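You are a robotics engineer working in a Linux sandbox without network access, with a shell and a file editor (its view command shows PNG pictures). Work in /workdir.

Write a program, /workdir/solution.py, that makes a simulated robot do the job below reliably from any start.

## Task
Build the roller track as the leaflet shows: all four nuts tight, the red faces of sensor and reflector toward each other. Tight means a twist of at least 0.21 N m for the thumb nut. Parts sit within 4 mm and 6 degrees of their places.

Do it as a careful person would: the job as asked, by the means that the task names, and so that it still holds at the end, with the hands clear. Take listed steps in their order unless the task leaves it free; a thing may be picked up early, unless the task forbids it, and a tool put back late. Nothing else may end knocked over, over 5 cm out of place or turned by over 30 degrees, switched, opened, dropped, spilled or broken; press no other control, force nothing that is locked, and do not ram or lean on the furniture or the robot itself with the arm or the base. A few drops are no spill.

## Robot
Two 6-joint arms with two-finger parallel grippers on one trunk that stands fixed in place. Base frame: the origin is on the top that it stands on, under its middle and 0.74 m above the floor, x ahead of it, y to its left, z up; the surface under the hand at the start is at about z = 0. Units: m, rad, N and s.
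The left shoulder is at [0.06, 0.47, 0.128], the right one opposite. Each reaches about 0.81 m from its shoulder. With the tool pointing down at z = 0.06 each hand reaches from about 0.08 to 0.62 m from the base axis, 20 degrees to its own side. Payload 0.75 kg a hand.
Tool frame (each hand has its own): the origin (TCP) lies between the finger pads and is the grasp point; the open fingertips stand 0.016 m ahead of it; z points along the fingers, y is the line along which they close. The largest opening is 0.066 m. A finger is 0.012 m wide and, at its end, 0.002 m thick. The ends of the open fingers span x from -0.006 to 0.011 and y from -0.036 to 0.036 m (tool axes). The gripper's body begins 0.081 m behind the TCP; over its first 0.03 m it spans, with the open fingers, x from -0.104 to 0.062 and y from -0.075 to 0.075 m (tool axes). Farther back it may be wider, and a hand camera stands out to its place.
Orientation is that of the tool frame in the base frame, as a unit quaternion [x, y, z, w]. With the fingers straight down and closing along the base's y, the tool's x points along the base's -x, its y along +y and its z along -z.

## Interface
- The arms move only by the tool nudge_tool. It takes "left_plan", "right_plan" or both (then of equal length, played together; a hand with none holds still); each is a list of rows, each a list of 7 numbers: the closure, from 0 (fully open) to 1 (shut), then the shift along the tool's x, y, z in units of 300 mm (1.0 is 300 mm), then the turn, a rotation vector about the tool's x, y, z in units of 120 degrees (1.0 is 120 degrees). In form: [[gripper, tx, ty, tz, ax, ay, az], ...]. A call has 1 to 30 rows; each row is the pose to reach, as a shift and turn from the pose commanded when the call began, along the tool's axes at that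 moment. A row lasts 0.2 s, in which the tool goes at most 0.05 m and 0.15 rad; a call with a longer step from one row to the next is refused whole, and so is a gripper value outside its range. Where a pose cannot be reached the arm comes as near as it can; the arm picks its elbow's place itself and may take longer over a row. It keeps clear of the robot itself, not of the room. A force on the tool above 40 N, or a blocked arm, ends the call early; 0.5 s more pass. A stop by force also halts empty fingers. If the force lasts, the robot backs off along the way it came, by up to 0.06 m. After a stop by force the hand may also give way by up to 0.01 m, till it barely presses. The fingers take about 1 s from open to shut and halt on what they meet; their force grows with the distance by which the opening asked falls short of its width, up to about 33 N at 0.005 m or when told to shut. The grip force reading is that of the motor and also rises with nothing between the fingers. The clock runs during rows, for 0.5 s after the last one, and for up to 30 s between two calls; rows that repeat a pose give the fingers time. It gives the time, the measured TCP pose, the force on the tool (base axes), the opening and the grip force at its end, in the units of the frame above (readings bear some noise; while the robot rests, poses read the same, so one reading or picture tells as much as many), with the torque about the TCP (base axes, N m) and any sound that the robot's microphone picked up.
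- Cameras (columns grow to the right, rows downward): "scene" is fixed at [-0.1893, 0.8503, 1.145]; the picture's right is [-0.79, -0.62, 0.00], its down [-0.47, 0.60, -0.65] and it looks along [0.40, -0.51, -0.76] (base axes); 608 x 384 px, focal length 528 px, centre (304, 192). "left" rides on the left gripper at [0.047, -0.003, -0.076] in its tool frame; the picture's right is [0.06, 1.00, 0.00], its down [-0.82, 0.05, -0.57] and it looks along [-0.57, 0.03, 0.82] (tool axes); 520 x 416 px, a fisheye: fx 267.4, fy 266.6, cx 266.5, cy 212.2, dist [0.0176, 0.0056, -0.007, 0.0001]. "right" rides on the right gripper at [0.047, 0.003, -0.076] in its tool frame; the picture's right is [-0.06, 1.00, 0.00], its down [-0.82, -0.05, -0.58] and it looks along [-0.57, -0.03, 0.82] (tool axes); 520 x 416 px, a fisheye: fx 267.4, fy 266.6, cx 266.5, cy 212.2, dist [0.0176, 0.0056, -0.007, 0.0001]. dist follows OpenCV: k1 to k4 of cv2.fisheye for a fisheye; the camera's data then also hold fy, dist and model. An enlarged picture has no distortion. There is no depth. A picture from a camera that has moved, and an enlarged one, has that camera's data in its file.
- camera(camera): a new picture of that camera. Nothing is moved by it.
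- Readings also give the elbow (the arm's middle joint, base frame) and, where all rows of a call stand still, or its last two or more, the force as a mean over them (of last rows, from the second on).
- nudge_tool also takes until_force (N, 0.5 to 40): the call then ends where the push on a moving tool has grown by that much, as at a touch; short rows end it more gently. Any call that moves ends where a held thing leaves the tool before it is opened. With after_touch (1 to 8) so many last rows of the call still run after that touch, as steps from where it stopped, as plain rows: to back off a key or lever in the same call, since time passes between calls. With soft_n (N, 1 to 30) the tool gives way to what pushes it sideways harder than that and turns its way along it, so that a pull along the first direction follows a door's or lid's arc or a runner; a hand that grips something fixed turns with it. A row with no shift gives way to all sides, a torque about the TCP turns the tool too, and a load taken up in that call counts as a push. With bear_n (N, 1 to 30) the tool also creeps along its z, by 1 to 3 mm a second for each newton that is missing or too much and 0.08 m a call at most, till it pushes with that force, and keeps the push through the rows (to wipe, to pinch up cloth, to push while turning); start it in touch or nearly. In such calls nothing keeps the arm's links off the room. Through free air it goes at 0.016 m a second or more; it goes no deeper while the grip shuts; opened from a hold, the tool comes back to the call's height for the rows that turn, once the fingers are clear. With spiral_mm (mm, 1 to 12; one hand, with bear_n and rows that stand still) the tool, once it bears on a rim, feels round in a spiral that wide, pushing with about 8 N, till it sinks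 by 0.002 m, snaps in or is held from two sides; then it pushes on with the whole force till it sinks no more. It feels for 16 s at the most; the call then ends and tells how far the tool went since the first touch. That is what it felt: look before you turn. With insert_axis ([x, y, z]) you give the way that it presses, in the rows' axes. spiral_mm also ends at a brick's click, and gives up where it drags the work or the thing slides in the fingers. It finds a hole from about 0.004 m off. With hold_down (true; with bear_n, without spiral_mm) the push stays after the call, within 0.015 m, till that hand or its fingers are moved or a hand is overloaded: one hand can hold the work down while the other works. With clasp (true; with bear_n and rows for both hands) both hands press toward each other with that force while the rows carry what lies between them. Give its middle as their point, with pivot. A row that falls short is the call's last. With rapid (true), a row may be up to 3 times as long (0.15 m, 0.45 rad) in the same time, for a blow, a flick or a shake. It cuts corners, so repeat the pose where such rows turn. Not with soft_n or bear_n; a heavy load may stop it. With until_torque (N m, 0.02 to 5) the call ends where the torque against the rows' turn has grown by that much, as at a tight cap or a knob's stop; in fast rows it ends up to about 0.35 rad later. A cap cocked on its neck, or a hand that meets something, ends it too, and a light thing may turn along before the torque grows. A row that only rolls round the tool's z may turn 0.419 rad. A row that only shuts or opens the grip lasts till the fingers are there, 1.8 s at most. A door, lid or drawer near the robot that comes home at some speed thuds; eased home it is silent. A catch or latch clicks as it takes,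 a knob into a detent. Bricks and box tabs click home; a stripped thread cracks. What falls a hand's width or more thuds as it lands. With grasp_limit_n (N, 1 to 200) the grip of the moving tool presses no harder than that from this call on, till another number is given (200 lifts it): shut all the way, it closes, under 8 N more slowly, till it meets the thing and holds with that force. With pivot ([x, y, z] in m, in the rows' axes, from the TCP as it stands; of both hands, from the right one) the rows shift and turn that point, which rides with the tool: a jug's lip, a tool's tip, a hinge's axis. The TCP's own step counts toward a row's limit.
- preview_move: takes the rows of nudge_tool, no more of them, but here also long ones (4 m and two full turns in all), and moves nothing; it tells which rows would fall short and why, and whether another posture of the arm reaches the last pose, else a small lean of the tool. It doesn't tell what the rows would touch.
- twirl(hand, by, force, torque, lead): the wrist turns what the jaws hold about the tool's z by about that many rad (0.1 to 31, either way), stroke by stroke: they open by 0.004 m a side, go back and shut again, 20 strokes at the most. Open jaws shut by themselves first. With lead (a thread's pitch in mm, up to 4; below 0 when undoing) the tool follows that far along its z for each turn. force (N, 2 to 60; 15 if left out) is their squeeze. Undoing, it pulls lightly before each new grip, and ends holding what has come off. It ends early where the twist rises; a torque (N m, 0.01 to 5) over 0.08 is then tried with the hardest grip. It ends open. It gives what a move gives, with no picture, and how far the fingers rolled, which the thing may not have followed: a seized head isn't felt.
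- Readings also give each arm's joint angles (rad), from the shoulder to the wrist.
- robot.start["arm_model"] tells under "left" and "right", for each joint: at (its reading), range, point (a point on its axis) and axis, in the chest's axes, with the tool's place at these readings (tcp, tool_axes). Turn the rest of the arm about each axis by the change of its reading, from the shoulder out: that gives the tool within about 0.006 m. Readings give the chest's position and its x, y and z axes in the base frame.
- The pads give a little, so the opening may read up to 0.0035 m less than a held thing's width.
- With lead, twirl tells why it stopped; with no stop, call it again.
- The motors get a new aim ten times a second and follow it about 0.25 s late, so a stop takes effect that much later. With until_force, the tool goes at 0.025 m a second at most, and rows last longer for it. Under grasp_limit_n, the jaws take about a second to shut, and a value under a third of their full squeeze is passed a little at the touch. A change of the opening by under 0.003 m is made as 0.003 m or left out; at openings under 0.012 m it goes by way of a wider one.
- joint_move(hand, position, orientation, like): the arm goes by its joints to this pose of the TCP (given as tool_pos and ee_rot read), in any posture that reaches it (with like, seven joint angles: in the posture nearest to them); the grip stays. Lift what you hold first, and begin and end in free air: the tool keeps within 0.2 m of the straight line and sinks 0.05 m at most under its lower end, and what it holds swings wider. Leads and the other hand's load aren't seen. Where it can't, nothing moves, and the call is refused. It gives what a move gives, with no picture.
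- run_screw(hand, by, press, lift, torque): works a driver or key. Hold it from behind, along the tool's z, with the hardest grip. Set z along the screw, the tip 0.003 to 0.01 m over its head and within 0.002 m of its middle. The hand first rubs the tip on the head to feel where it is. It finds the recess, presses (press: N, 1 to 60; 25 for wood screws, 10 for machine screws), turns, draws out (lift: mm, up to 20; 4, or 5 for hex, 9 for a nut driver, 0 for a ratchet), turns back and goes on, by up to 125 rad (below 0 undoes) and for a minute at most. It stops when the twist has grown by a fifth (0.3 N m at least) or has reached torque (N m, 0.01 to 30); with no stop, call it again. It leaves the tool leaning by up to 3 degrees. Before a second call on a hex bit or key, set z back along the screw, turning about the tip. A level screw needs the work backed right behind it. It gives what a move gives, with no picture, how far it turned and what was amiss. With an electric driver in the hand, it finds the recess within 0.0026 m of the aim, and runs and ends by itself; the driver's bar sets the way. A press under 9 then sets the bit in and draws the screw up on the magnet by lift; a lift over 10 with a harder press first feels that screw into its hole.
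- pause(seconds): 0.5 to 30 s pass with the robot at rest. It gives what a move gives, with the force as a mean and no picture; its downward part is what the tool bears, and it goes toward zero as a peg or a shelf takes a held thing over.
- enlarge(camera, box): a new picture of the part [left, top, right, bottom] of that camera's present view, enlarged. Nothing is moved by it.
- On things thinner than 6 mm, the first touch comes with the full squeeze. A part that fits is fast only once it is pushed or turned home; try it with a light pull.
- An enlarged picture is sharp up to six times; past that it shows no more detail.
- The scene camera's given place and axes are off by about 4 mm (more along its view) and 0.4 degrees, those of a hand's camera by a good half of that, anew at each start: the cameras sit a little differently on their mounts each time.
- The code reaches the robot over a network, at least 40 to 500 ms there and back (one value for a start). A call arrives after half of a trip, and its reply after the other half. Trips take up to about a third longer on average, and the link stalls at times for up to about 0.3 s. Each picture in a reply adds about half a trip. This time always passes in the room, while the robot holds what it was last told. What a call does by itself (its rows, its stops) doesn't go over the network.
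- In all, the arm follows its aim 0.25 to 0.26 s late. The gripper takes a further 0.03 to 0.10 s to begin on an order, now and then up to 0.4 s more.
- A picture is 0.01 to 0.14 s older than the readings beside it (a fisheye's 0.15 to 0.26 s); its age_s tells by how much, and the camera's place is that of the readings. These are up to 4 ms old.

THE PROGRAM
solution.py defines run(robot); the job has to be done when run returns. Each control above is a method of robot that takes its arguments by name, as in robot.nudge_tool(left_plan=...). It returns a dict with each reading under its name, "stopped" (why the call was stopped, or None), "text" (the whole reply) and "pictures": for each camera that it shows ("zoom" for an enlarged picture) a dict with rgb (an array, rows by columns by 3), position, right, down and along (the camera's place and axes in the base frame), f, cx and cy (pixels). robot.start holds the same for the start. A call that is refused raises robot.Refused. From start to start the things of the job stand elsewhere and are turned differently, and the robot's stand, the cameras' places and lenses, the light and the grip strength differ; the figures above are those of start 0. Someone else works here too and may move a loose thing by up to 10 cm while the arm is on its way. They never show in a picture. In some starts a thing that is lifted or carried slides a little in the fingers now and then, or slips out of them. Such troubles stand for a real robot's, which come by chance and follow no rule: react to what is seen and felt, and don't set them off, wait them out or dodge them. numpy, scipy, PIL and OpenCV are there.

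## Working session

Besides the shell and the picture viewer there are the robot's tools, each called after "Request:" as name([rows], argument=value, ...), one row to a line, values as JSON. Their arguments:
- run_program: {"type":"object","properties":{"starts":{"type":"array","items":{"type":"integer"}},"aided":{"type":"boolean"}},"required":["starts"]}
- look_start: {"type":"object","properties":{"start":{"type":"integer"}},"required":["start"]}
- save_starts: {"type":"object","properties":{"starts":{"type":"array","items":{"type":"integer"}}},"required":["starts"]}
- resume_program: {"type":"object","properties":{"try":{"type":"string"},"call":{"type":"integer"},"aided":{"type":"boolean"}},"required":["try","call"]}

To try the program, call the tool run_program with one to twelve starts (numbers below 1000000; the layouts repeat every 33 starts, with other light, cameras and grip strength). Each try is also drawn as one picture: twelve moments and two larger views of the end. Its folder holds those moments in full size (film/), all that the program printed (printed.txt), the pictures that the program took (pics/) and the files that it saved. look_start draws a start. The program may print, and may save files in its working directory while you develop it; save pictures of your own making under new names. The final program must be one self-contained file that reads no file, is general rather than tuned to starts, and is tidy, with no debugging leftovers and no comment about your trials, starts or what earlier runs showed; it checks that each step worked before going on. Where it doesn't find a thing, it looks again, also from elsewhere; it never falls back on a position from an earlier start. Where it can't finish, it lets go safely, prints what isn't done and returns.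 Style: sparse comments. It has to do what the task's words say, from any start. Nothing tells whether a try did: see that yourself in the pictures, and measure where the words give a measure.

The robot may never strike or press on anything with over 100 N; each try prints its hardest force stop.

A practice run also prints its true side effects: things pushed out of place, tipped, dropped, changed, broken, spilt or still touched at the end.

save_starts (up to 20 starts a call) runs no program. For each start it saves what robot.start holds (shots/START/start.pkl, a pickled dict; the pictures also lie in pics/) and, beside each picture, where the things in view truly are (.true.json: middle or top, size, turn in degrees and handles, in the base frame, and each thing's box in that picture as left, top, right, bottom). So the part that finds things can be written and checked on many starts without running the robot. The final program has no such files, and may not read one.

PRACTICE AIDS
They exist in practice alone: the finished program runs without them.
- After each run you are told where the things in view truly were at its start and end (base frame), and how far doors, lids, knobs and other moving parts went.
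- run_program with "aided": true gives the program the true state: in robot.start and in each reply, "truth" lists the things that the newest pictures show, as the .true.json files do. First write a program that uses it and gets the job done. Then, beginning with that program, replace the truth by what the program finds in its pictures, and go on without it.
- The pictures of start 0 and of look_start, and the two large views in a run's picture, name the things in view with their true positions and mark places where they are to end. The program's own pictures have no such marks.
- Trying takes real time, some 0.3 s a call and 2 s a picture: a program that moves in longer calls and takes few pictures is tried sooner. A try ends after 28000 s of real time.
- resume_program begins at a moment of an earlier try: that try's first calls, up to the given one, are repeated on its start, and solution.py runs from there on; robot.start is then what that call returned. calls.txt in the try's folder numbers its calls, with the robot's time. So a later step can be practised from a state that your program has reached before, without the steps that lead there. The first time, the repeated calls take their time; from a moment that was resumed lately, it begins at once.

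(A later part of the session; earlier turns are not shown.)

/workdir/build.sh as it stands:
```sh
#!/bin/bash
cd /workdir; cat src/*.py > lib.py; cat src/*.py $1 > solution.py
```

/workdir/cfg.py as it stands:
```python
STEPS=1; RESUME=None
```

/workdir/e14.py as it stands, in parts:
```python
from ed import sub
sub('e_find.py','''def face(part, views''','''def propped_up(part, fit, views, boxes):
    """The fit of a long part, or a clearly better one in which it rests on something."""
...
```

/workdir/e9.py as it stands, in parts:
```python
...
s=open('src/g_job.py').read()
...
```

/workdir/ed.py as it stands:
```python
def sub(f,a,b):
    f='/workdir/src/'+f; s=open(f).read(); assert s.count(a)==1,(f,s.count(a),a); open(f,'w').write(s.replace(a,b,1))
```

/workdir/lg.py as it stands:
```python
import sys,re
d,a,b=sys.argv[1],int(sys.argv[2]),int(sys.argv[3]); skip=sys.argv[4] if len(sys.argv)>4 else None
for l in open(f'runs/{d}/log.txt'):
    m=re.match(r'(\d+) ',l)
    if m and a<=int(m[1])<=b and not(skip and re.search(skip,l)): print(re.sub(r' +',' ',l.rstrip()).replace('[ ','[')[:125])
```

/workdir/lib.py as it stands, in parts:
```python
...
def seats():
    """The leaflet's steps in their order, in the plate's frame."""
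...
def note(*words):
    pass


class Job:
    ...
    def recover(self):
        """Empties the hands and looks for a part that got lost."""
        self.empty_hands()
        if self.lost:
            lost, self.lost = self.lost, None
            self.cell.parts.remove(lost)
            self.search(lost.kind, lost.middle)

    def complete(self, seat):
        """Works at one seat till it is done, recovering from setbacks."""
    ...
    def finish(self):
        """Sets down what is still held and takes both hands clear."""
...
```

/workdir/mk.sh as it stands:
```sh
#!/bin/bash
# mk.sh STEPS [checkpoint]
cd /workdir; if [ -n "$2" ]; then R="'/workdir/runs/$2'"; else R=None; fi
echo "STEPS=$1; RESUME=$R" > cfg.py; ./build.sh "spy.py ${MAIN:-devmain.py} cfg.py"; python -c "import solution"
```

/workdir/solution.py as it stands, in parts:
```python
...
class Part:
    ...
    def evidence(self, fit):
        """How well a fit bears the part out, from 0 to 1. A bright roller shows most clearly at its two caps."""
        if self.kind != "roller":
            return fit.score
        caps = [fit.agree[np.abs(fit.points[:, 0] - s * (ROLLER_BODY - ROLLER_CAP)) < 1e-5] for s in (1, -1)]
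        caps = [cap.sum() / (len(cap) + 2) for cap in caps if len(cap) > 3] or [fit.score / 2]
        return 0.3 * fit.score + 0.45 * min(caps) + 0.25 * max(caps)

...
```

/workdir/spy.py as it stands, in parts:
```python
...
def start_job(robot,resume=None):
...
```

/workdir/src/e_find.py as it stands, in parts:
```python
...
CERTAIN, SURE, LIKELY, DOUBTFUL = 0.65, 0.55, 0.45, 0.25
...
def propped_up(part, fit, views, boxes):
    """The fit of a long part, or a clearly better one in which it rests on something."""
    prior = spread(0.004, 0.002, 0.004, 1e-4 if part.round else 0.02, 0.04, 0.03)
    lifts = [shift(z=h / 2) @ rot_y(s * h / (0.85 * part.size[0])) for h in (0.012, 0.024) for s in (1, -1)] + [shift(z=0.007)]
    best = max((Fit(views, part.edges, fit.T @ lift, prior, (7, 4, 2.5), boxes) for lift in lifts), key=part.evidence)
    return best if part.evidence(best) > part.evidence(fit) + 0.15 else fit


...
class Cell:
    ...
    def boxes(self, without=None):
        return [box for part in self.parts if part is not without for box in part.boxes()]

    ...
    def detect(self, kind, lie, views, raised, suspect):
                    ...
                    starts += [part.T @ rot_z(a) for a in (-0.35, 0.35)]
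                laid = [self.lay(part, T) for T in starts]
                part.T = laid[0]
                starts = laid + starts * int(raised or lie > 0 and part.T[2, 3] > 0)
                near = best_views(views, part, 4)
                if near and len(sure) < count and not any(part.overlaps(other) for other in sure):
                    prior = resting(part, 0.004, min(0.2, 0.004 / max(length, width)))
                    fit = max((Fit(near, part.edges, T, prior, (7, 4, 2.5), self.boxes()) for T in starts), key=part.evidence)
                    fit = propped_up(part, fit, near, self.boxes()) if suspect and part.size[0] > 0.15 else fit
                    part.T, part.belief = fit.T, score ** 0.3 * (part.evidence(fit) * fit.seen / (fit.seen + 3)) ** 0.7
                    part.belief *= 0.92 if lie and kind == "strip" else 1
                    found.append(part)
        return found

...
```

```bash
cd /workdir && sed -n 1,350p src/g_job.py
```

```text
# ------------------------------------------------------------------ the job

# How far below the mouth of its seat a part is checked on its way down, and the offsets (mm) with which it is tried.
LEVELS = {"rail": (0.007, 0.018, 0.04, 0.08), "strip": (0.007, 0.017, 0.08), "roller": (0.007, 0.017, 0.08), "brake roller": (0.007, 0.017, 0.08),
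          "nut": (0.005,), "end stop": (0.007, 0.08), "sensor": (0.007, 0.08), "reflector": (0.007, 0.08)}
TRIES = ((0, 0), (0, 0), (0, 0), (1.2, 0), (-1.2, 0), (0, 0), (2.4, 0), (-2.4, 0), (0, 1.1), (0, -1.1), (1.2, 0), (-1.2, 0), (3.6, 0), (-3.6, 0), (2.4, 0), (-2.4, 0))
TIGHT, SNUG = 0.36, 0.16
STRIP_GRIPS = 0.0171, 0.0152  # the opening on an upright and on a toppled strip


class Lost(Failed):
    """A part is not where it was taken to be."""

    def __init__(self, part, why="is not where it should be"):
        super().__init__("the %s %s" % (part.kind, why))
        self.part = part


def note(*words):
    pass


class Job:
    def __init__(self, robot):
        self.robot = robot
        self.arms = [Arm(robot, "left"), Arm(robot, "right")]
        self.calibration = Calibration(self.arms)
        self.seats = seats()
        self.cell = self.taken = self.current = self.lost = None
        self.ghosts = []
        self.rng = np.random.default_rng(0)

    # ---- moving and looking

    def other(self, arm):
        return self.arms[arm is self.arms[0]]

    def space(self, arm, without=None):
        return Space(self.cell, arm, self.other(arm), arm.held[0] if arm.held else without)

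    def move(self, arm, path, opening=None, **options):
        stopped = arm.follow(path, opening, **options)
        if stopped:
            raise Failed("the %s arm was stopped: %s" % (arm.name, stopped))
        miss = log6(inv(forward(arm.side, path[-1])) @ forward(arm.side, arm.q))
        if options.get("free", True) and (norm(miss[:3]) > 0.02 or norm(miss[3:]) > 0.12):
            raise Failed("the %s arm fell short" % arm.name)

    def travel(self, arm, T, opening=None):
        """Goes to T through free air."""
        goal = arm.solve(T)
        load = apply(inv(arm.held[1]), arm.held[0].points) if arm.held else None
        route = None if goal is None else self.space(arm).route(arm.q, goal, max(arm.opening, opening or 0), load)
        if route is None:
            raise Failed("there is no free way for the %s arm" % arm.name)
        path = [q for a, b in zip([arm.q] + route, route) for q in arm.sweep(a, b)]
        self.move(arm, path, opening, rest=2)

    def park(self, arm, y=0.45, inward=0.0):
        T = hover(0.3, y * arm.side, 0.26, -inward * arm.side)
        if norm(arm.tool[:3, 3] - T[:3, 3]) > 0.03:
            self.travel(arm, T)

    def withdraw(self, arm):
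        """Lifts the hand with its load straight up, as far as it is among things."""
        points = apply(inv(arm.held[1]), arm.held[0].points) if arm.held else TIP[None]
        inward = unit((shoulder(arm.side) - arm.tool[:3, 3]) * [1, 1, 0])
        for _ in range(8):
            goals = [pose(0.02 * UP + pull * inward) @ arm.tool for pull in (0, 0.008, 0.02, -0.015)]
            goals = [T for T in goals if arm.solve(T) is not None]
            if apply(arm.tool, points)[:, 2].min() > CRUISE - 0.01 or not goals:
                break
            arm.follow(arm.line(goals[0], 0.01), free=False)

    def nearest(self, point):
        return min(self.arms, key=lambda arm: norm(shoulder(arm.side) - point))

    def look(self, arm):
        return View(arm, self.robot.camera(camera=arm.name)["pictures"][arm.name])

    def look_from(self, arm, poses):
        """A view from the first of the poses that the arm can get to, or None."""
        space = self.space(arm)
        for T in poses:
            q = arm.solve(T, 0.03)
            if q is not None and space.clearance(q, MAX_OPENING) > 0.015 and space.route(arm.q, q, MAX_OPENING):
                self.travel(arm, T, MAX_OPENING)
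                return self.look(arm)
        return None

    def scan(self, points, count, earlier=()):
        """Up to count new views, each from where it shows most of the points that are not well seen yet."""
        boxes = self.cell.leaflet_boxes() + [box for part in self.cell.parts if part.fitted for box in part.boxes()]
        views, last = [], None
        for _ in range(count):
            need = np.prod([1 - 0.8 * showing(view, view.tool, points, boxes) for view in [*earlier, *views]] + [np.ones(len(points))], axis=0)
            options = []
            for point, arm in itertools.product(self.rng.choice(points, 120, p=need / need.sum()), self.arms):
                heading = np.arctan2(*(point - shoulder(arm.side))[1::-1])
                turn, tilt, distance = self.rng.uniform((-1.8, -0.25, 0.2), (1.8, 0.6, 0.36))
                T = hover(*point, heading + turn, tilt) @ pose(-CAMERA - distance * np.array([-0.15, 0, 1]))
                if T[2, 3] > 0.13 and arm.solve(T, 0.03) is not None:
                    options.append((need @ showing(arm.open_view, T, points, boxes) * (1.4 if arm is last else 1), arm, T))
            options.sort(key=lambda option: -option[0])
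            for arm in dict.fromkeys(arm for _, arm, _ in options):
                self.park(self.other(arm))
                view = self.look_from(arm, [T for _, other, T in options if other is arm][:40])
                if view:
                    views, last = views + [view], arm
                    break
        return views

    # ---- getting to know the cell

    def find_plate(self):
        views = [View(arm, self.robot.start["pictures"][arm.name]) for arm in self.arms]
        for x, y in ((0.31, 0.14), (0.3, 0.25), (0.25, 0.15)):
            for arm in self.arms:
                self.move(arm, arm.sweep(arm.q, arm.solve(hover(x, y * arm.side, 0.27))), MAX_OPENING, rest=2)
                arm.open_view = self.look(arm)
                views.append(arm.open_view)
                arm.bench = bench_colour([view.rgb for view in views if view.arm is arm])
            for view in views[:-5:-1]:
                self.calibration.add(view)
            if self.calibration.records:
                return views
        raise Failed("the base plate was not found")

    def calibrate(self, arm):
        """Views of the plate from many postures."""
        views, s = [], arm.side
        for dx, dy, z, yaw, tilt in ((-0.03, 0.1, 0.2, -90, 8), (0.015, 0.1, 0.14, -130, 0), (-0.07, 0.06, 0.14, -45, 0),
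                                     (-0.05, 0.05, 0.15, 30, 0), (-0.12, 0.1, 0.2, 0, -10), (-0.02, 0.08, 0.17, -20, 20)):
            x, y = self.calibration.x[:2]
            view = self.look_from(arm, [hover(x + dx, y - 0.03 + s * (dy + extra), z, np.radians(yaw) * s, np.radians(tilt))
                                        for extra in np.arange(0, 0.4, 0.02)])
            if view:
                self.calibration.add(view)
                views.append(view)
        return views

    def overview(self, arm):
        """Views of the arm's half of the bench."""
        x, y = self.calibration.x[:2]
        views = []
        for dx, dy, z, tilt in ((-0.17, 0.17, 0.27, 0), (0, 0.2, 0.27, 0), (0.11, 0.22, 0.31, 10), (0.14, 0.42, 0.3, 8), (0, 0.42, 0.28, 0), (-0.14, 0.42, 0.28, 0)):
            shifts = [d for e in np.arange(0, 0.4, 0.02) for d in ((0, e), (e, 0), (-e, 0))]
            views.append(self.look_from(arm, [hover(max(x + dx, 0.17) + ex, y + arm.side * (dy + ey), z, 0, np.radians(tilt)) for ex, ey in shifts]))
        self.park(arm)
        return [view for view in views if view]

    def survey(self):
        views = self.find_plate()
        self.cell = Cell(self.calibration.plate)
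        self.cell.leaflet = shift(self.cell.plate[0, 3] + 0.11, self.cell.plate[1, 3] - 0.05)
        self.park(self.arms[1])
        for arm in self.arms:
            views += self.calibrate(arm) + self.overview(arm)
        for view in views:
            view.update()
        self.cell = Cell(self.calibration.plate)
        self.cell.find_furniture(views)
        self.locate(views)
        if any(map(self.cell.missing, COUNTS)):
            self.locate(views + self.scan(self.ground(), 8, views))
        self.cell.find_clutter()

    def begin(self):
        """Surveys the cell, and once more from the start if that is interrupted."""
        try:
            self.survey()
        except Failed:
            self.finish()
            self.survey()

    def ground(self):
        """Points all over the bench where a loose part may lie."""
        return self.cell.grid.at(0.02)[::9, ::9][self.cell.open_ground()[::9, ::9] > 0.5]

    def candidates(self, kind, views, toppled, raised, suspect=None):
        found = [part for lie in (lies(kind) if toppled else [0]) for part in self.cell.detect(kind, lie, views, raised, suspect)]
        note("  candidates", kind, "raised" * raised, *["%d:%.2f(%.3f,%.3f,%.3f)" % (p.lie, p.belief, *p.middle) for p in sorted(found, key=lambda p: -p.belief)[:5]])
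        return distinct(found, self.cell.parts, DOUBTFUL)

    def locate(self, views, again=False, raised=False):
        """Adds the missing parts that the views show, the clearest first. Doubtful ones, and all that are found again, get a close look."""
        cell, waiting = self.cell, []
        for kind in filter(cell.missing, COUNTS):
            for part in self.candidates(kind, views, again, raised)[:cell.missing(kind) + 2]:
                if part.belief > CERTAIN and cell.missing(kind) and not again:
                    self.accept(part, views, again)
                else:
                    waiting.append(part)
        for part in sorted(waiting, key=lambda part: -part.belief):
            if cell.missing(part.kind) and not any(part.overlaps(other) for other in cell.parts + self.ghosts):
                close = self.scan(apply(part.T, part.points), 2) if again or part.belief < SURE else []
                seen = self.candidates(part.kind, close, again, raised, part) if close else [part]
                if seen and seen[0].belief > LIKELY:
                    self.accept(seen[0], views + close, again)
                else:
                    self.ghosts.append(part)

    def accept(self, part, views, again):
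        part.faced, part.refound = part.faced or face(part, views, self.cell.boxes(), 0.15 if part.lie else 0.5), again
        self.cell.parts.append(part)
        note("found", part.kind, part.lie, np.round(part.middle, 3), round(part.belief, 2), np.round(part.T[2, :2], 2))

    def search(self, kind, place=None):
        """Looks for a missing part: first round the place where it was, then on the track, then all over the bench."""
        views, ground, self.ghosts = [], self.ground(), []
        track = self.cell.grid.at(0.09)[::7, ::7][self.cell.footprint(self.cell.track(), 0.02)[::7, ::7]]
        near = [] if place is None else [(ground[norm((ground - place)[:, :2]) < radius], 2) for radius in (0.13, 0.22)]
        for points, count in near + [(track, 3), (ground, 7), (ground, 7)]:
            if self.cell.missing(kind) and len(points):
                views += self.scan(points, count, views)
                self.locate(views, True, points is track)
        if self.cell.missing(kind):  # it may have been taken for something else
            self.cell.parts = [part for part in self.cell.parts if part.tried or part.belief > CERTAIN]
            self.locate(views, True)

    # ---- taking and setting down

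    def fit(self, part, views, prior):
        """The best fit near the part's pose. A nut looks much the same a little turned, and a rail one slot further on."""
        steps = {"nut": [rot_z(a * PI / 12) for a in (-1, 1, 2)], "rail": [shift(SLOTS[1]), shift(SLOTS[3])]}.get(part.kind, [])
        fits = [Fit(views, part.edges, T, prior + wobble(views[-1], T), (9, 6, 4, 2.5), self.cell.boxes(part))
                for T in [part.T] + [part.T @ step for step in steps]]
        return max(fits, key=lambda fit: fit.merit - 150 * norm((fit.T - part.T)[:3, 3]))

    def refine(self, part, views, distance):
        """Updates the pose of a part at rest from views. False if the last one doesn't show it there."""
        def quality(fit):
            return max(part.evidence(fit), fit.score) * min(fit.support / 8, 1)
        fit = self.fit(part, views[-1:], resting(part, distance, min(0.15, distance / part.high[0]), 0.0015))
        note("refine", part.kind, fit.seen, round(fit.score, 2), round(part.evidence(fit), 2), np.round(log6(inv(part.T) @ fit.T) * 1e3, 1))
        if quality(fit) < 0.45:
            wide = resting(part, 0.008, min(0.3, 0.008 / part.high[0]))
            moved = max((Fit(views[-1:], part.edges, part.T, wide + wobble(views[-1], part.T), (9, 6, 4, 2.5), self.cell.boxes(part), part.T @ exp6(step))
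                         for step in self.rng.multivariate_normal(np.zeros(6), wide, 24)), key=lambda fit: fit.merit)
            note("  wide", moved.seen, round(quality(moved), 2), np.round(log6(inv(part.T) @ moved.T) * 1e3, 1))
            if quality(moved) > max(quality(fit) + 0.2, 0.5):
                fit = moved
        if moved_along(part, fit, views[-1], self.cell.boxes(part)):
            note("  moved along")
            return False
        if quality(fit) < 0.28:  # close by, the hand's shadow may leave little to see
            return quality(fit) > 0.28 - 0.13 * (distance < 0.002) - 0.1 * part.refound
        part.T = fit.T
        if len(views) > 1:
            part.T = self.fit(part, views, resting(part, 0.003, 0.02)).T
            note("  joint", np.round(log6(inv(fit.T) @ part.T) * 1e3, 1), round(part.T[2, 3] * 1e3, 1))
        return True

    def read_face(self, part):
        """Looks at a part from the side to tell which way it faces."""
        arm = self.nearest(part.middle)
        self.park(self.other(arm))
        for distance, sides in ((0.07, (-1, 1)), (0.1, (1, -1)), (0.13, (-1, 1))):
            poses = [planar(*part.T[:2, 3], 0, yaw_of(part.T) + side * PI / 2 + turn) @ hover(-distance - part.lie * 0.02, 0, z, 0, tilt)
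                     for tilt in (0, 0.3, 0.6) for turn in (0, 0.6, -0.6) for side in sides for z in (0.13 - 0.03 * (part.lie > 0), 0.17)]
            view = self.look_from(arm, poses)
            if view and self.refine(part, [view], 0.003) and face(part, [view], self.cell.boxes(part)):
                return True
        return False

    def way_to(self, arm, part, grip):
        way = reach(self.space(arm, part), part, part.T, grip, leans=LEANS + (0.35, -0.35) * part.round)
        if way is None:
            raise Failed("the %s can't be gripped as planned" % part.kind)
        return way

    def take(self, move):
        arm, part, grip = move.arm, move.part, move.grip
        self.current = move
        part.tried.append((arm, grip))
        self.park(self.other(arm))
        # A long part is first seen from over its near end, which fixes both its place and its height.
        back = unit(move.take.top[:3, 0] * [1, 1, 0]) * max(0, grip.load[:, 0].max() - 0.06)
        views = [self.look_from(arm, [pose(k * (back + 0.3 * norm(back) * UP)) @ move.take.top for k in (1, 0.7, 0.4)]) if norm(back) > 0 else None]
        if views[0] is None:
            self.travel(arm, move.take.top, MAX_OPENING)
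            views = [self.look(arm)]
        if not self.refine(part, views, 0.003):
            raise Lost(part)
        way = self.way_to(arm, part, grip)
        if norm((way.top - arm.tool)[:3, 3]) > 0.01:
            self.travel(arm, way.top)
        self.move(arm, arm.line(shift(z=way.rise) @ way.T), way.opening + 0.012, rest=2)
        if not self.refine(part, (views if part.size[0] > 0.15 else []) + [self.look(arm)], 0.0015):
            raise Lost(part)
        way = move.take = self.way_to(arm, part, grip)
        self.move(arm, arm.line(shift(z=way.rise - 0.004) @ way.T), way.opening, rest=2)
        self.move(arm, arm.line(way.T, 0.015), rest=2)
        error = log6(inv(way.T) @ arm.tool)
        arm.grip(0.0)
        note("grip", np.round(error * 1e3, 1), np.round(log6(inv(way.T) @ arm.tool) * 1e3, 1), arm.opening)
        if not grip.holds(arm.opening):
            self.let_go(arm, way)
            raise Lost(part)
        if part.kind == "strip" and abs(arm.opening - STRIP_GRIPS[1 - part.lie]) < 0.0005:
            self.let_go(arm, way)
            self.cell.parts[self.cell.parts.index(part)] = Part(part.kind, part.T, 1 - part.lie)
            raise Failed("the strip lies on another side than it seemed")
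        self.taken, move.origin = grip.T @ exp6(error * [1, 0, 1, 0, 1, 0]), part.T
        arm.held = part, self.taken
        self.move(arm, arm.line(shift(z=way.rise) @ way.T, 0.02))
        self.move(arm, arm.line(way.top), rest=2)
        self.in_hand(arm)

    def let_go(self, arm, way):
        arm.release(way.opening)
        self.move(arm, arm.line(shift(z=way.rise) @ arm.tool, 0.02), free=False)
        self.move(arm, arm.line(way.top), MAX_OPENING, rest=2)

    def in_hand(self, arm):
        """Measures how the part lies in the fingers."""
        if not self.current.grip.holds(arm.opening):
            raise Failed("the %s has slipped" % arm.held[0].kind)
        (part, held), view = arm.held, self.look(arm)
        fit, slid = in_fingers(part, self.taken, view, held)
        note("in hand", part.kind, fit.seen, round(fit.score, 2), "SLID" * slid, np.round(log6(self.taken @ inv(view.tool) @ fit.T) * 1e3, 1))
        if fit.score > 0.3:
            arm.held = part, inv(fit.T) @ view.tool
            self.taken = arm.held[1] if slid else self.taken
        part.T = view.tool @ inv(arm.held[1])
        return view

    def carry(self, move, way):
        """Brings the part over a place."""
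        arm = move.arm
        T = way.top @ inv(move.grip.T) @ arm.held[1]
        self.travel(arm, T if arm.solve(T, 0.02) is not None and move.seat else way.top)

    def put_down(self, move, T, way):
        """Sets the held part on the bench at T."""
        arm, part = move.arm, move.part
        self.carry(move, way)
        for z in (0.012, -0.0015):
            self.in_hand(arm)
            goal = shift(z=z) @ way.T @ inv(move.grip.T) @ arm.held[1]
            if arm.solve(goal) is None:
                goal = shift(z=z + T[2, 3] - apply(way.T @ inv(arm.held[1]), part.points)[:, 2].min()) @ way.T
            self.move(arm, arm.line(goal, 0.03 if z > 0 else 0.006), free=z > 0, rest=2)
        part.T = self.cell.lay(part, arm.tool @ inv(arm.held[1]))
        if part.round:
            arm.grip(move.grip.width + 0.003, rows=10)
        self.let_go(arm, way)

    # ---- fitting
```

```bash
cd /workdir && sed -n 351,700p src/g_job.py; cat src/h_main.py spy.py devmain.py
```

```text
    def sight(self, move):
        """Measures the held part and the plate in one view. Gives the pose that the part is to get, in that view's terms."""
        view, plate = self.in_hand(move.arm), self.cell.plate
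        fit = Fit([view], plate_edges, plate, wobble(view, plate, 0.001, 0.003), (5, 3, 2), self.cell.boxes())
        note("  plate", fit.seen, round(fit.score, 2), np.round(((fit.T @ inv(plate) @ move.T)[:3, 3] - move.T[:3, 3]) * 1e3, 1))
        return fit.T @ inv(plate) @ move.T if fit.support > 20 and fit.score > 0.5 else move.T

    def enter(self, move, offset, drifts, feel):
        """Lowers the held part from above its seat, level by level. False if it hangs; where it landed then goes into drifts."""
        arm, part = move.arm, move.part
        depth = move.seat.mouth - move.T[2, 3]
        ends = np.outer([1, -1], [0.9 * part.high[0], 0, 0])
        studs = part.kind in ("rail", "strip")
        jammed = arm.follow(arm.line(shift(z=depth + 0.02) @ move.T @ arm.held[1]), free=False, rest=2)
        goal = self.sight(move)

        def target(z):
            return shift(z=z) @ goal @ offset @ arm.held[1], inv(arm.held[1])[:3, 3], max(0.03, part.high[0])
        if not jammed:
            arm.approach(*target(depth + 0.003))
        elif not (studs and self.work_in(move, goal, depth - 0.007)):
            raise Failed("the %s has jammed" % part.kind)
        note("  above", np.round(apply(inv(shift(z=depth) @ goal) @ arm.tool @ inv(arm.held[1]), ends) - ends, 4).ravel() * 1e3)
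        for level in LEVELS[part.kind]:
            z = max(depth - level, -0.001)
            for push in range(3):
                if arm.creep(*target(z)):
                    return False
                goal = self.sight(move)
                lowest, height = np.sort(apply(inv(goal) @ part.T, ends)[:, 2])
                note("  level", level, np.round(apply(inv(shift(z=z) @ goal) @ part.T, ends) - ends, 4).ravel() * 1e3, arm.force)
                drift = log6(inv(goal @ offset) @ part.T) * [1, 1, 0, 0, 0, 1]
                if part.kind == "nut" and self.catch_thread(arm, shift(z=NUT_RUN) @ goal):
                    return True
                if part.kind != "nut" and height < max(z, 0) + (0.0035 if z > 0 else 0.002 * (push + 1)):
                    break
                hangs = part.kind == "nut" or height > depth - 0.0025
                if hangs or push == 2 or height > z + 0.008:
                    if studs and lowest < depth - 0.006 and self.work_in(move, goal, z):
                        break
                    drifts += [drift] * int(hangs)
                    return hangs and feel and self.feel_in(move)
        return True

    def work_in(self, move, goal, z):
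        """A long part that has caught on its studs may jam if it is lifted. It is pressed on to z and urged toward their middle."""
        arm, part = move.arm, move.part
        holes, last = np.outer([1, -1], [0.125, 0, 0]), 1.0
        for _ in range(13):
            errors = apply(inv(shift(z=z) @ goal) @ part.T, holes) - holes
            caught = errors[errors[:, 2].argmax()]
            note("  worked", np.round(errors * 1e3, 1).ravel(), arm.force)
            if caught[2] < 0.0035 or np.abs(errors[:, :2]).max() > 0.005:
                break
            if caught[2] < last - 0.0015:
                last, urge, grip = caught[2], np.zeros(3), arm.held[1]
            elif norm(urge) < 0.0022:
                urge -= 0.0009 * unit(caught * [0.5, 1, 0])
            else:  # the end doesn't slide under load, so it is eased first
                urge, grip = 0.0005 * unit(urge), arm.held[1]
                eased = goal @ pose(urge) @ exp6(log6(inv(goal) @ part.T) * [0, 0, 1, 0, 1, 0])
                self.move(arm, arm.line(shift(z=0.003) @ eased @ grip, 0.004), free=False, rest=2)
                note("  plate: eased")
            self.move(arm, arm.line(shift(z=z) @ goal @ pose(urge) @ grip, 0.004), free=False, rest=2)
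            goal = self.sight(move)
        arm.aim = arm.q
        return caught[2] < 0.0035

    def feel_in(self, move):
        """Lets a part that stands on the tips of its pins find them. True if it has then sunk home."""
        move.arm.feel_down()
        goal = self.sight(move)
        note("  felt", np.round(log6(inv(goal) @ move.part.T) * 1e3, 1), move.arm.force)
        return (inv(goal) @ move.part.T)[2, 3] < 0.005

    def insert(self, move):
        arm, seat = move.arm, move.seat
        self.carry(move, move.put)
        drifts = [np.zeros(6)]
        for i, (x, y) in enumerate(TRIES):
            if self.enter(move, shift(x / 1000, y / 1000) @ exp6(-np.mean(drifts, axis=0)), drifts, seat.mouth == PIN_TOP and i % 3 > 0):
                break
        else:
            raise Failed("the %s doesn't go into its place" % seat.name)
        if seat.kind == "strip":
            self.settle(move)
        self.occupy(move)
        self.let_go(arm, move.put)
        self.confirm(arm, seat)

    def settle(self, move):
        """Presses a strip home. If it hangs on the end of a roller, it is lifted and brought down along the studs' inner sides."""
        arm, part = move.arm, move.part
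        outward = unit((move.T - self.cell.plate)[:3, 3] * [1, 1, 0])
        goal = self.sight(move)
        for way in (0.001, 0.003, 0.005, 0.007):
            for z in (0.009, -0.0015) if way > 0.001 else (-0.0015,):
                self.move(arm, arm.line(pose(way * outward + z * UP) @ goal @ arm.held[1], 0.004), free=False, rest=2)
            goal = self.sight(move)
            ends = apply(inv(goal) @ part.T, np.outer([1, -1], [0.1, 0, 0]))
            note("  settle", np.round(ends * 1e3, 1).ravel(), arm.force)
            if ends[:, 2].max() < 0.002:
                break

    def occupy(self, move):
        part, seat = move.part, move.seat
        part.T = self.cell.plate @ min(seat.poses(), key=lambda T: norm(log6(inv(self.cell.plate @ T) @ move.T)))
        part.T = shift(z=NUT_RUN * (part.kind == "nut")) @ part.T
        part.fitted, seat.part, seat.turned, seat.snug = True, part, 0.0, False

    def catch_thread(self, arm, T):
        """Gives the nut on the stud's tip a first turn. True if it then stands a light pull."""
        grip = arm.held[1]
        self.move(arm, arm.arc(shift(z=-0.001) @ T, grip, 0, max(min(self.space(arm).stroke(T, grip), 2.0), 0.4)), free=False)
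        before = arm.tool
        self.move(arm, arm.line(shift(z=0.009) @ before, 0.004), free=False)
        note("  pull up", np.round((arm.tool - before)[:3, 3] * 1e3, 1), arm.force)
        return arm.tool[2, 3] - before[2, 3] < 0.007 and arm.force[2] < -10.5

    def confirm(self, arm, seat, turns=(None, 0.0, 1.2)):
        """Checks that a part sits in its seat, if need be from several sides. If it doesn't, it counts as a loose part again."""
        part, seated, best = seat.part, seat.part.T, None
        for turn in turns:
            if turn is None:
                view = self.look(arm)
            else:
                view = self.look_from(arm, [planar(*seated[:2, 3], 0, a) @ hover(-back, 0, 0.17, 0, tilt) for tilt in (0, 0.3, 0.6)
                                            for back in (0.02, 0.06) for a in turn - arm.side * np.array([0.8, 0.2, 1.4, -0.4])])
            if view:
                near, far = self.fit(part, [view], resting(part, 0.0015, 0.01 + 0.1 * (part.kind == "nut"))), self.fit(part, [view], spread(*[0.006] * 3, 1e-3, 0.08, 0.08))
                fit = far if far.merit > near.merit + 0.1 * near.seen + 2 else near
                off = norm(apply(fit.T, part.points) - apply(seated, part.points)).max() if part.kind != "nut" else norm(fit.T[:3, 3] - seated[:3, 3])
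                note("confirm", part.kind, near.seen, round(near.score, 2), round(far.score, 2), fit is far, np.round(log6(inv(seated) @ fit.T) * 1e3, 1))
                if fit.score > 0.35 and fit.support > 14 and off < 0.004:
                    break
                best = fit if fit.score > (best.score if best else 0.4) else best
        else:
            part.fitted, seat.part = False, None
            if best is None:
                raise Lost(part)
            part.T = best.T
            raise Failed("the %s doesn't sit right" % seat.name)
        if part.kind in HOUSINGS and self.read_face(part) and part.T[:3, 1] @ seated[:3, 1] < 0:
            part.fitted, seat.part = False, None
            raise Failed("the %s faces the wrong way" % seat.name)
        seat.done = part.kind != "nut"

    def pull(self, arm, T, grip, span):
        """Turns the gripped nut from T in small steps till it is tight or the fingers slip. Gives the twist that was held."""
        angle, twists, start = 0.0, [0.0], arm.tool @ inv(grip)
        while angle < span and min(twists[-2:]) < TIGHT and sum(twist > SNUG for twist in twists) < 20:
            step = 0.12 if len(twists) > 2 and max(twists[-2:]) < SNUG else 0.04
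            before, after = arm.through([T @ rot_z(-a) @ grip for a in (angle, angle + step)])
            angle += step
            stopped = arm.send([arm.command + after - before] * 2)
            twists.append(arm.twist)
            if stopped or norm((arm.tool @ inv(grip) - start)[:2, 3]) > 0.004:
                break
        note("    pull", np.round(np.array(twists) * 100))
        return np.minimum(twists[1:], twists[:-1]).max()

    def stroke(self, arm, T, grip, span, slowly):
        """Turns the gripped nut from T and goes back with open fingers. Gives the angle turned and the twist met."""
        if slowly:
            twist = self.pull(arm, T, grip, span - 0.1)
        else:
            twist = SNUG if arm.follow(arm.arc(T, grip, 0, span), free=False, until_torque=0.25) else arm.twist
        angle = wrap(yaw_of(T) - yaw_of(arm.tool @ inv(grip)) - 1) + 1
        note("  stroke", round(angle, 2), round(twist, 2), arm.opening, arm.force, np.round(((arm.tool @ inv(grip))[:3, 3] - T[:3, 3]) * 1e3, 1))
        arm.grip(NUT_OPENING)
        self.move(arm, arm.arc(T, grip, angle, 0))
        return angle, twist

    def screw(self, seat):
        """Runs a nut down its stud and pulls it tight."""
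        part = seat.part
        plans = [(plan, arm) for arm in self.arms for plan in [Space(self.cell, arm, without=part).strokes(shift(z=NUT_RUN) @ self.cell.plate @ seat.T)] if plan]
        if not plans:
            raise Failed("there is no room to turn " + seat.name)
        (_, T, grip, span, way), arm = max(plans, key=lambda option: option[0][0])
        note("  screw", arm.name, "tilt", round(np.degrees(np.arccos(-grip[2, 2]))), "span", span)
        self.park(self.other(arm))
        self.travel(arm, way.top, MAX_OPENING)
        if self.refine(part, [self.look(arm)], 0.0015):
            T = shift(*part.T[:2, 3] - T[:2, 3]) @ T
        self.move(arm, arm.line(shift(z=0.02) @ T @ grip), NUT_OPENING, rest=2)
        self.move(arm, arm.line(T @ grip, 0.01), rest=2)
        pulls = 0
        for _ in range(int(130 / span)):
            arm.grip(0.0)
            if abs(arm.opening - NUT_WIDTH) > 0.005:
                self.let_go(arm, way)
                self.confirm(arm, seat)
                raise Failed("the grip on %s missed" % seat.name)
            if seat.turned > 55 and not seat.snug:  # it spins below its thread: lift it to the thread's start
                seat.turned = 0.0
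            down, left = NUT_RUN * min(seat.turned / NUT_TURN, 1), NUT_TURN - seat.turned
            slowly = seat.snug or -10 < left < 0.5
            angle, twist = self.stroke(arm, shift(z=-down) @ T, grip, span if slowly or left < 0 else min(span, left - 0.2), slowly)
            part.T = shift(z=NUT_RUN - down) @ self.cell.plate @ seat.T
            pulls += slowly and twist > 0.8 * TIGHT
            seat.done = slowly and (twist >= TIGHT or pulls >= 3)
            seat.turned, seat.snug = seat.turned + max(angle, 0.1), twist >= SNUG
            if seat.done:
                break
        note("  turned", seat.turned)
        self.let_go(arm, way)
        if not seat.done:
            raise Failed("%s doesn't get tight" % seat.name)

    # ---- the steps

    def carry_out(self, move):
        note("==", move.arm.name, move.part.kind, "->", move.seat.name if move.seat else np.round(move.T[:2, 3], 3), round(move.cost, 1),
             "tilt", round(np.degrees(np.arccos(-move.grip.T[2, 2]))))
        self.take(move)
        if move.seat:
            self.insert(move)
        else:
            self.put_down(move, move.T, move.put)

    def stand_up(self, first, second):
        """Passes a toppled part from one hand to the other in mid-air; the second hand sets it down upright."""
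        giver, taker, lying, part, hold = first.arm, second.arm, first.part, second.part, second.grip
        note("== stand up", giver.name, lying.kind, lying.lie, np.round(first.grip.T[:3, 3], 3), np.round(hold.T[:3, 3], 3), np.round(second.T[:2, 3], 2))
        self.take(first)
        self.travel(giver, first.T @ giver.held[1])
        self.in_hand(giver)
        part.T, opening = lying.T @ lying.upright, hold.width + 0.016
        self.travel(taker, part.T @ hold.T @ shift(z=-0.08), MAX_OPENING)
        for back in (0.045, 0.0):
            fit = Fit([self.look(taker)], part.edges, part.T, spread(*[0.002] * 3, *[0.02] * 3), (12, 7, 4, 2.5), arm_boxes(giver, giver.q, giver.opening))
            note("  offered", fit.seen, round(fit.score, 2), np.round(log6(inv(part.T) @ fit.T) * 1e3, 1))
            part.T = fit.T if fit.score > 0.4 else part.T
            self.move(taker, taker.line(part.T @ hold.T @ shift(z=-back), 0.015), opening if back == 0 else None, rest=2)
        taker.grip(0.0)
        if not hold.holds(taker.opening):
            taker.grip(opening)
            self.move(taker, taker.line(taker.tool @ shift(z=-0.08)))
            self.park(taker)
            raise Failed("the %s wasn't taken over" % part.kind)
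        giver.grip(first.grip.width + 0.012)
        giver.held, taker.held, self.taken, self.current = None, (part, hold.T), hold.T, second
        self.cell.parts[self.cell.parts.index(lying)] = part
        self.move(giver, giver.line(giver.tool @ shift(z=-0.06), 0.015), free=False)
        part.T = taker.tool @ inv(hold.T)
        self.park(giver)
        self.in_hand(taker)
        self.put_down(second, second.T, second.put)

    def step(self, seat):
        """Does the next thing that brings the seat nearer to being done."""
        if seat.part and seat.kind == "nut":
            return self.screw(seat)
        if seat.part:
            arm = self.nearest(seat.part.middle)
            self.park(self.other(arm))
            return self.confirm(arm, seat, (0.0, 1.2, -1.2))
        planner = Planner(self.cell, self.arms, self.seats)
        parts = [part for part in self.cell.parts if part.kind == seat.kind and not part.fitted]
        for part in parts:
            part.faced = part.faced or self.read_face(part)
            if not part.faced:
                raise Lost(part)
            moves = part.lie and planner.handover(part)
            if moves:
                return self.stand_up(*moves)
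        move = planner.clearing() or planner.next_move([part for part in parts if not part.lie], seat)
        if move:
            return self.carry_out(move)
        if self.cell.missing(seat.kind):
            self.search(seat.kind)
            raise Failed("a %s was not in sight" % seat.kind)
        raise Lost(min(parts, key=lambda part: part.belief), "can't be got at")

    def empty_hands(self):
        """Gets the hands empty and clear after a step went wrong."""
        move = self.current
        for arm in self.arms:
            for _ in range(2):
                if arm.held and not move.grip.holds(arm.opening):
                    move.part.T, arm.held = arm.tool @ inv(arm.held[1]), None
                    if move.seat and norm((move.part.T - move.T)[:2, 3]) < 0.01:
                        self.occupy(move)
                    else:
                        self.lost = move.part
                if not arm.held and arm.closure > 0.9:
                    arm.release(max(arm.opening, move.grip.width) + 0.012)
                self.withdraw(arm)
            if arm.held:
                self.put_down(move, move.origin, move.take)

    def recover(self):
        """Empties the hands and looks for a part that got lost."""
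        self.empty_hands()
        if self.lost:
            lost, self.lost = self.lost, None
            self.cell.parts.remove(lost)
            self.search(lost.kind, lost.middle)

    def complete(self, seat):
        """Works at one seat till it is done, recovering from setbacks."""
        problem, setbacks = None, 0
        while not seat.done:
            try:
                checkpoint(self)
                if problem:
                    self.recover()
                problem = None
                self.step(seat)
            except Failed as failure:
                note("FAILED", failure)
                problem, setbacks = failure, setbacks + 1
                self.lost = getattr(failure, "part", self.lost)
                if setbacks > 7:
                    raise

    def retighten(self, nuts):
        """A strip settles under its second nut, so all nuts are pulled again till they are fully down and stay tight."""
        for _ in range(4):
            before = [nut.turned for nut in nuts]
            for nut in nuts:
                nut.done = False
                self.complete(nut)
            if all(NUT_TURN - 1 < nut.turned < turned + 1.5 for nut, turned in zip(nuts, before)):
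                break

    def build(self):
        nuts = [seat for seat in self.seats if seat.kind == "nut"]
        for seat in self.seats:
            self.complete(seat)
            if seat in nuts[-1:]:
                self.retighten(nuts)
        for seat in [seat for seat in self.seats[:-1] if seat.mouth == PIN_TOP]:  # nothing holds these down
            seat.done = False
            self.complete(seat)

    def finish(self):
        """Sets down what is still held and takes both hands clear."""
        self.lost = None
        steps = [self.empty_hands] + [functools.partial(self.park, arm, 0.41, 1.4) for arm in self.arms]
        for step in steps if self.cell else []:
            try:
                step()
            except Failed as failure:
                print("While clearing up:", failure)


def run(robot):
    job = Job(robot)
    try:
        job.begin()
        job.build()
    except Exception as failure:
        print("Stopping:", failure)
    job.finish()
    undone = [seat.name for seat in job.seats if not seat.done]
    print("Not done: " + ", ".join(undone) if undone else "The roller track is built.")
import pickle as _pickle, time as _time, os as _os, sys as _sys
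np.set_printoptions(suppress=True,linewidth=200,precision=3)
class Spy:
    def __init__(s,robot,n=0):
        s.robot=robot; s.start=robot.start; s.Refused=robot.Refused; s.log=[]; s.n=n; s.pics=0; s.t=0
    def __getattr__(s,name):
        if name.startswith('_'): raise AttributeError(name)
        f=getattr(s.robot,name)
        def call(**kw):
            s.n+=1
            r=f(**kw); s.t=r.get('time_s',s.t)
            s.log.append((s.n,name,kw,{k:v for k,v in r.items() if k!='pictures'}))
            if r.get('stopped'): note('!',name,str(r['stopped'])[:160])
            return r
        return call
T0=_time.time(); SPY=None; LOG=[]; VIEWS=[]
def note(*w):
    LOG.append('%d %s'%(SPY.n if SPY else 0,' '.join(str(x) for x in w)))
    with open('log.txt','a') as f: f.write(LOG[-1]+'\n')
_CL=('Job','Arm','Calibration','Cell','Part','Seat','Grid','Grip','Move','Reach')
def _flat(o,memo):
    if isinstance(o,Spy): return ('@robot',)
    n=type(o).__name__
    if n in _CL or n=='View':
        if id(o) in memo: return ('@ref',id(o))
        memo[id(o)]=1
        return ('@obj',id(o),n,{k:_flat(v,memo) for k,v in o.__dict__.items() if not(n=='View' and k in('rgb','image','free')) and not(n=='Grid' and k=='xy')})
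    if isinstance(o,list): return ['@list']+[_flat(x,memo) for x in o]
    if isinstance(o,tuple): return ('@tuple',)+tuple(_flat(x,memo) for x in o)
    if isinstance(o,dict): return ('@dict',)+tuple((_flat(k,memo),_flat(v,memo)) for k,v in o.items())
    return o
def _unflat(o,memo,robot):
    if isinstance(o,list): return [_unflat(x,memo,robot) for x in o[1:]]
    if isinstance(o,tuple):
        if o[0]=='@robot': return robot
        if o[0]=='@ref': return memo[o[1]]
        if o[0]=='@tuple': return tuple(_unflat(x,memo,robot) for x in o[1:])
        if o[0]=='@dict': return {_unflat(k,memo,robot):_unflat(v,memo,robot) for k,v in o[1:]}
        x=object.__new__(globals()[o[2]]); memo[o[1]]=x
        for k,v in o[3].items(): setattr(x,k,_unflat(v,memo,robot))
        if o[2]=='Part':
            for k,v in dict(lie=0,upright=np.eye(4),tried=[],refound=False).items(): x.__dict__.setdefault(k,v)
        if o[2]=='Grip': x.__dict__.setdefault('along',0)
        if o[2]=='Seat': x.__dict__.setdefault('snug',False)
        if o[2]=='Job':
            for k,v in dict(ghosts=[],rng=np.random.default_rng(0)).items(): x.__dict__.setdefault(k,v)
            for a in x.arms:
                if getattr(a,'open_view',None): a.open_view.rgb=np.zeros((416,520,3),'u1'); a.open_view.update()
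        if o[2]=='Cell': x.grid=Cell(x.plate0 if hasattr(x,'plate0') else shift(0,x.grid.low[1]+.8)).grid; x.grid.xy=x.grid.xy[:x.floor.shape[0],:x.floor.shape[1]]
        return x
    return o
def checkpoint(job):
    import gzip
    with gzip.open('cp_%d.pkl'%SPY.n,'wb',1) as f: _pickle.dump(_flat(job,{}),f)
def restore(f,robot):
    import gzip
    return _unflat(_pickle.load(gzip.open(f,'rb')),{},robot)
def start_job(robot,resume=None):
    global SPY
    SPY=Spy(robot,int(resume.split('_')[-1][:-4]) if resume else 0)
    if resume:
        job=restore(resume,SPY)
        if 'left_tool_pos' in robot.start:
            for a in job.arms: a.read(robot.start)
        for a in job.arms:
            if not getattr(a,'open_view',None):
                a.open_view=job.look(a); a.open_view.opening=.066; a.open_view.update()
    else: job=Job(SPY)
    look=Job.look
    def logged(self,arm):
        v=look(self,arm); SPY.pics+=1
        VIEWS.append(dict(n=SPY.n,arm=arm.name,q=v.q,opening=v.opening,rgb=v.rgb,focal=v.focal,centre=v.centre,dist=v.dist,on_tool=v.on_tool,offsets=arm.offsets,mount=arm.mount,bench=arm.bench,
            held=arm.held and (arm.held[0].kind,arm.held[1],arm.held[0].lie),parts=self.cell and [(p.kind,p.T,p.fitted,p.lie) for p in self.cell.parts],plate=self.calibration.plate,truth=SPY.log[-1][3].get('truth')))
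        return v
    Job.look=logged
    return job
def finish():
    _pickle.dump(SPY.log,open('calls.pkl','wb')); _pickle.dump(VIEWS,open('views.pkl','wb'))
    print('calls',SPY.n,'pics',SPY.pics,'t',SPY.t,'real',round(_time.time()-T0),'cpu',round(_time.process_time()))
def run(robot):
    import traceback
    job=start_job(robot,RESUME)
    try:
        if not RESUME:
            job.begin(); note('parts',len(job.cell.parts))
        if STEPS>1:
            for seat in job.seats[:STEPS]: job.complete(seat)
        else: job.build()
    except Exception as e:
        note(traceback.format_exc()[-700:]); print('EXC',repr(e))
    try: job.finish()
    except Exception as e: print('FINISH',repr(e))
    print([s.name for s in job.seats if not s.done],sum('FAILED' in l for l in LOG))
    finish()
```

```bash
cd /workdir && ls runs/045_start68/ | head -50 && python lg.py 045_start68 200 330 | head -80
```

```text
calls.pkl
calls.txt
cp_128.pkl
cp_158.pkl
cp_185.pkl
cp_212.pkl
cp_223.pkl
cp_325.pkl
cp_353.pkl
cp_384.pkl
cp_449.pkl
cp_501.pkl
cp_548.pkl
cp_55.pkl
cp_617.pkl
cp_675.pkl
cp_735.pkl
cp_74.pkl
cp_788.pkl
cp_95.pkl
film
film.png
log.txt
pics
printed.txt
solution.py
views.pkl
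202 above [-1.2 0.7 3. -1.1 1.2 3.5]
204 in hand roller 72 0.61 [-0.3 -0.3 0.9 -0. 6.6 -1.9]
204 plate 43 0.94 [0.3 -0.1 0.1]
204 level 0.007 [0.4 -0.9 2.3 0.4 -0.5 2. ] [1.9 -0.7 3.1]
206 in hand roller 72 0.58 [-0. -0.1 0.6 -0. -5.1 -3.5]
206 plate 27 0.95 [0.2 -0.1 0. ]
206 level 0.017 [0.4 -0.5 1.3 0.4 -0.1 -1.4] [-0.2 -0.2 1.7]
208 in hand roller 72 0.62 [-0.1 -0.2 0.5 0. -6. -2.2]
208 plate 23 0.94 [0.3 -0.1 -0. ]
208 level 0.08 [-1.1 -0. 1.1 -1.1 0.1 -0. ] [-7.4 6.3 2.3]
212 confirm roller 76 0.58 0.59 False [-0.7 -0.5 -0.7 -0.1 -9.2 -2.8]
212 == right roller -> [0.177 -0.004] 3.2 tilt 0
217 refine roller 60 0.51 0.67 [-0.1 -0.7 -0.6 -0.1 17.2 14.7]
219 refine roller 86 0.68 0.68 [-0.4 0.3 0.4 0.1 3.2 1.5]
219 joint [-0.1 -0. 0.3 0. 5.5 -0.2] 10.7
222 grip [-2.2 0.9 2. -1.6 -2.3 -7.9] [-2.2 1. 2.4 -0.5 -1.5 -8.7] 0.0274
223 ! nudge_tool stopped in row 4 (right hand): the held thing left the tool; the commanded pose is now the measured one
223 FAILED the right arm was stopped: stopped in row 4 (right hand): the held thing left the tool; the commanded pose is now 
232 candidates roller 0:0.58(0.498,-0.082,0.014) 0:0.44(0.257,-0.069,0.054) 0:0.42(0.309,-0.301,0.024) 0:0.40(0.309,-0.301,0.
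236 candidates roller 0:0.37(0.477,0.036,0.049) 0:0.34(0.466,0.030,0.056) 0:0.21(0.476,0.020,0.048) 0:0.20(0.482,-0.009,0.048
240 candidates roller 0:0.29(0.258,-0.055,0.056) 0:0.25(0.279,0.027,0.057) 0:0.25(0.255,-0.054,0.056) 0:0.24(0.282,0.045,0.05
244 candidates roller 0:0.36(0.321,-0.329,0.020) 0:0.35(0.383,-0.337,0.020) 0:0.29(0.309,-0.297,0.024) 0:0.26(0.304,-0.293,0.
248 candidates roller 0:0.47(0.356,0.036,0.030) 0:0.46(0.383,-0.337,0.020) 0:0.40(0.221,-0.315,0.034) 0:0.40(0.311,-0.296,0.0
253 candidates roller 0:0.35(0.347,0.101,0.057) 0:0.35(0.344,0.098,0.052) 0:0.22(0.328,0.037,0.050) 0:0.19(0.322,0.099,0.053)
259 candidates roller raised 0:0.28(0.430,0.220,0.041) 0:0.26(0.426,0.062,0.041) 0:0.26(0.486,0.191,0.015) 0:0.26(0.477,0.035
274 candidates roller 0:0.39(0.311,-0.296,0.025) 0:0.38(0.309,-0.301,0.024) 0:0.37(0.227,-0.319,0.031) 0:0.33(0.458,0.817,0.0
278 candidates roller 0:0.19(0.459,0.820,0.014) 0:0.12(0.501,0.876,0.014) 0:0.11(0.463,0.819,0.014) 0:0.11(0.457,0.831,0.014)
282 candidates roller 0:0.34(0.260,0.724,0.014) 0:0.21(0.270,0.827,0.015) 0:0.21(0.267,0.841,0.014) 0:0.15(0.260,0.773,0.014)
299 candidates roller 0:0.39(0.384,-0.339,0.020) 0:0.36(0.310,-0.296,0.025) 0:0.30(0.634,0.881,0.014) 0:0.28(0.227,-0.319,0.0
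304 candidates roller 0:0.29(0.635,0.883,0.014) 0:0.24(0.636,0.877,0.014) 0:0.23(0.641,0.867,0.014) 0:0.17(0.533,0.891,0.014)
304 candidates roller 0:0.39(0.384,-0.339,0.020) 0:0.36(0.310,-0.296,0.025) 0:0.30(0.634,0.881,0.014) 0:0.28(0.227,-0.319,0.0
304 == right roller -> [0.177 -0.004] 3.3 tilt 8
308 refine roller 62 0.33 0.27 [-0.5 1.2 0.1 0.1 0.8 18.8]
308 wide 62 0.37 [-0.8 5.6 0.1 0.1 1.7 69.3]
310 refine roller 87 0.49 0.29 [-0.2 2.8 0.5 0.6 3. 8.1]
310 joint [-0.1 0. 0.1 0. 4.9 1. ] 13.8
313 grip [-0.5 -0.2 0. 2.3 2. -4.1] [-0.6 -0.2 0.9 1.5 -0.4 -4.4] 0.027
316 in hand roller 68 0.88 SLID [-2.5 0.1 -2.7 0. 89.6 5.7]
318 in hand roller 67 0.95 [-0. 0.2 -0.5 0. -2. -2. ]
320 in hand roller 68 0.59 [-0. 0.3 -0. -0. -1.9 -0.7]
325 == left roller -> roller 3 0.4 tilt 0
328 refine roller 62 0.55 0.62 [-0.7 1.5 -1.1 0.1 -6.6 8.6]
330 refine roller 89 0.33 0.31 [0.1 0.4 -0.2 0.1 5.8 1.3]
330 wide 89 0.37 [0.4 -5.7 0.4 -0. -5.1 1.6]
330 joint [-0.1 -0.1 -0.4 -0. -0.2 -2.9] -1.8
```

```bash
cd /workdir && python - <<'E'
from ed import sub
sub('e_find.py','''fit = propped_up(part, fit, near, self.boxes()) if suspect and part.size[0] > 0.15 else fit''','''if suspect and part.size[0] > 0.15 and part.evidence(fit) < CERTAIN:
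                        fit = propped_up(part, fit, near, self.boxes())''')
E
./mk.sh 7 045_start68/cp_223.pkl && tail -3 solution.py
```

```text
    print([s.name for s in job.seats if not s.done],sum('FAILED' in l for l in LOG))
    finish()
STEPS=7; RESUME='/workdir/runs/045_start68/cp_223.pkl'
```

```bash
cd /workdir && cat > exp14.py <<'E'
def run(robot):
    import traceback
    job=start_job(robot,RESUME)
    try:
        job.recover()
        for seat in job.seats[:STEPS]: job.complete(seat)
    except Exception as e:
        note(traceback.format_exc()[-700:]); print('EXC',repr(e))
    print([s.name for s in job.seats if not s.done],sum('FAILED' in l for l in LOG))
    finish()
E
MAIN=exp14.py ./mk.sh 7 045_start68/cp_223.pkl
```

```text
(no output)
```

Request:
resume_program(try="045_start68", call=223)

```text
start 68: the program ran to its end; ended at 689 s after 118 calls; force stops 0; side effects: none; picture: runs/046_start68/film.png
truly, at the start (base frame, m): slotted rail middle [0.387, 0.307, 0.02], turned 1.0 degrees; guide strip middle [0.359, 0.39, 0.008], turned 1.0 degrees; slotted rail middle [0.418, 0.348, 0.02], turned 0.0 degrees; guide strip middle [0.347, 0.446, 0.008], turned -5.0 degrees; plain roller middle [0.371, 0.037, 0.026], turned -48.0 degrees; plain roller middle [0.297, -0.394, 0.024], turned -98.0 degrees; plain roller middle [0.237, -0.119, 0.025], turned -69.0 degrees; brake roller middle [0.316, -0.251, 0.024], turned -98.0 degrees; plain roller middle [0.31, -0.298, 0.024], turned -98.0 degrees; light sensor middle [0.324, 0.509, 0.038], turned 146.0 degrees; reflector middle [0.62, 0.411, 0.038], turned 106.0 degrees; end stop middle [0.376, 0.562, 0.031], turned 92.0 degrees; thumb nut middle [0.526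, -0.409, 0.009], turned -160.0 degrees; thumb nut middle [0.609, -0.251, 0.009], turned -8.0 degrees; thumb nut middle [0.475, -0.22, 0.009], turned -11.0 degrees; leaflet middle [0.604, 0.062, 0.133], turned -91.0 degrees
truly, at the end (base frame, m): slotted rail middle [0.438, 0.097, 0.032], turned -90.0 degrees; guide strip middle [0.359, 0.39, 0.008], turned 1.0 degrees; slotted rail middle [0.262, 0.097, 0.032], turned -90.0 degrees; guide strip middle [0.347, 0.446, 0.008], turned -5.0 degrees; plain roller middle [0.349, 0.145, 0.042], turned -90.0 degrees; plain roller middle [0.349, 0.001, 0.042], turned -90.0 degrees; plain roller middle [0.35, 0.193, 0.042], turned -90.0 degrees; brake roller middle [0.349, 0.049, 0.042], turned 90.0 degrees; plain roller middle [0.351, 0.097, 0.042], turned 90.0 degrees; light sensor middle [0.324, 0.509, 0.038], turned 146.0 degrees; reflector middle [0.62, 0.411, 0.038], turned 106.0 degrees; end stop middle [0.376, 0.562, 0.031], turned 92.0 degrees; thumb nut middle [0.609, -0.251, 0.009], turned -8.0 degrees; thumb nut middle [0.475, -0.22, 0.009], turned -11.0 degrees; thumb nut middle [0.552, -0.311, 0.009], turned 107.0 degrees; lip balm tub middle [0.284, 0.628, 0.042], turned -99.0 degrees
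['far strip', 'near strip', 'nut 1', 'nut 2', 'nut 3', 'nut 4', 'end stop', 'sensor', 'reflector'] 0
calls 341 pics 33 t 689.0 real 587 cpu 34
```

```bash
cd /workdir && cp -r src src_047 && ./mk.sh 1
```

```text
(no output)
```

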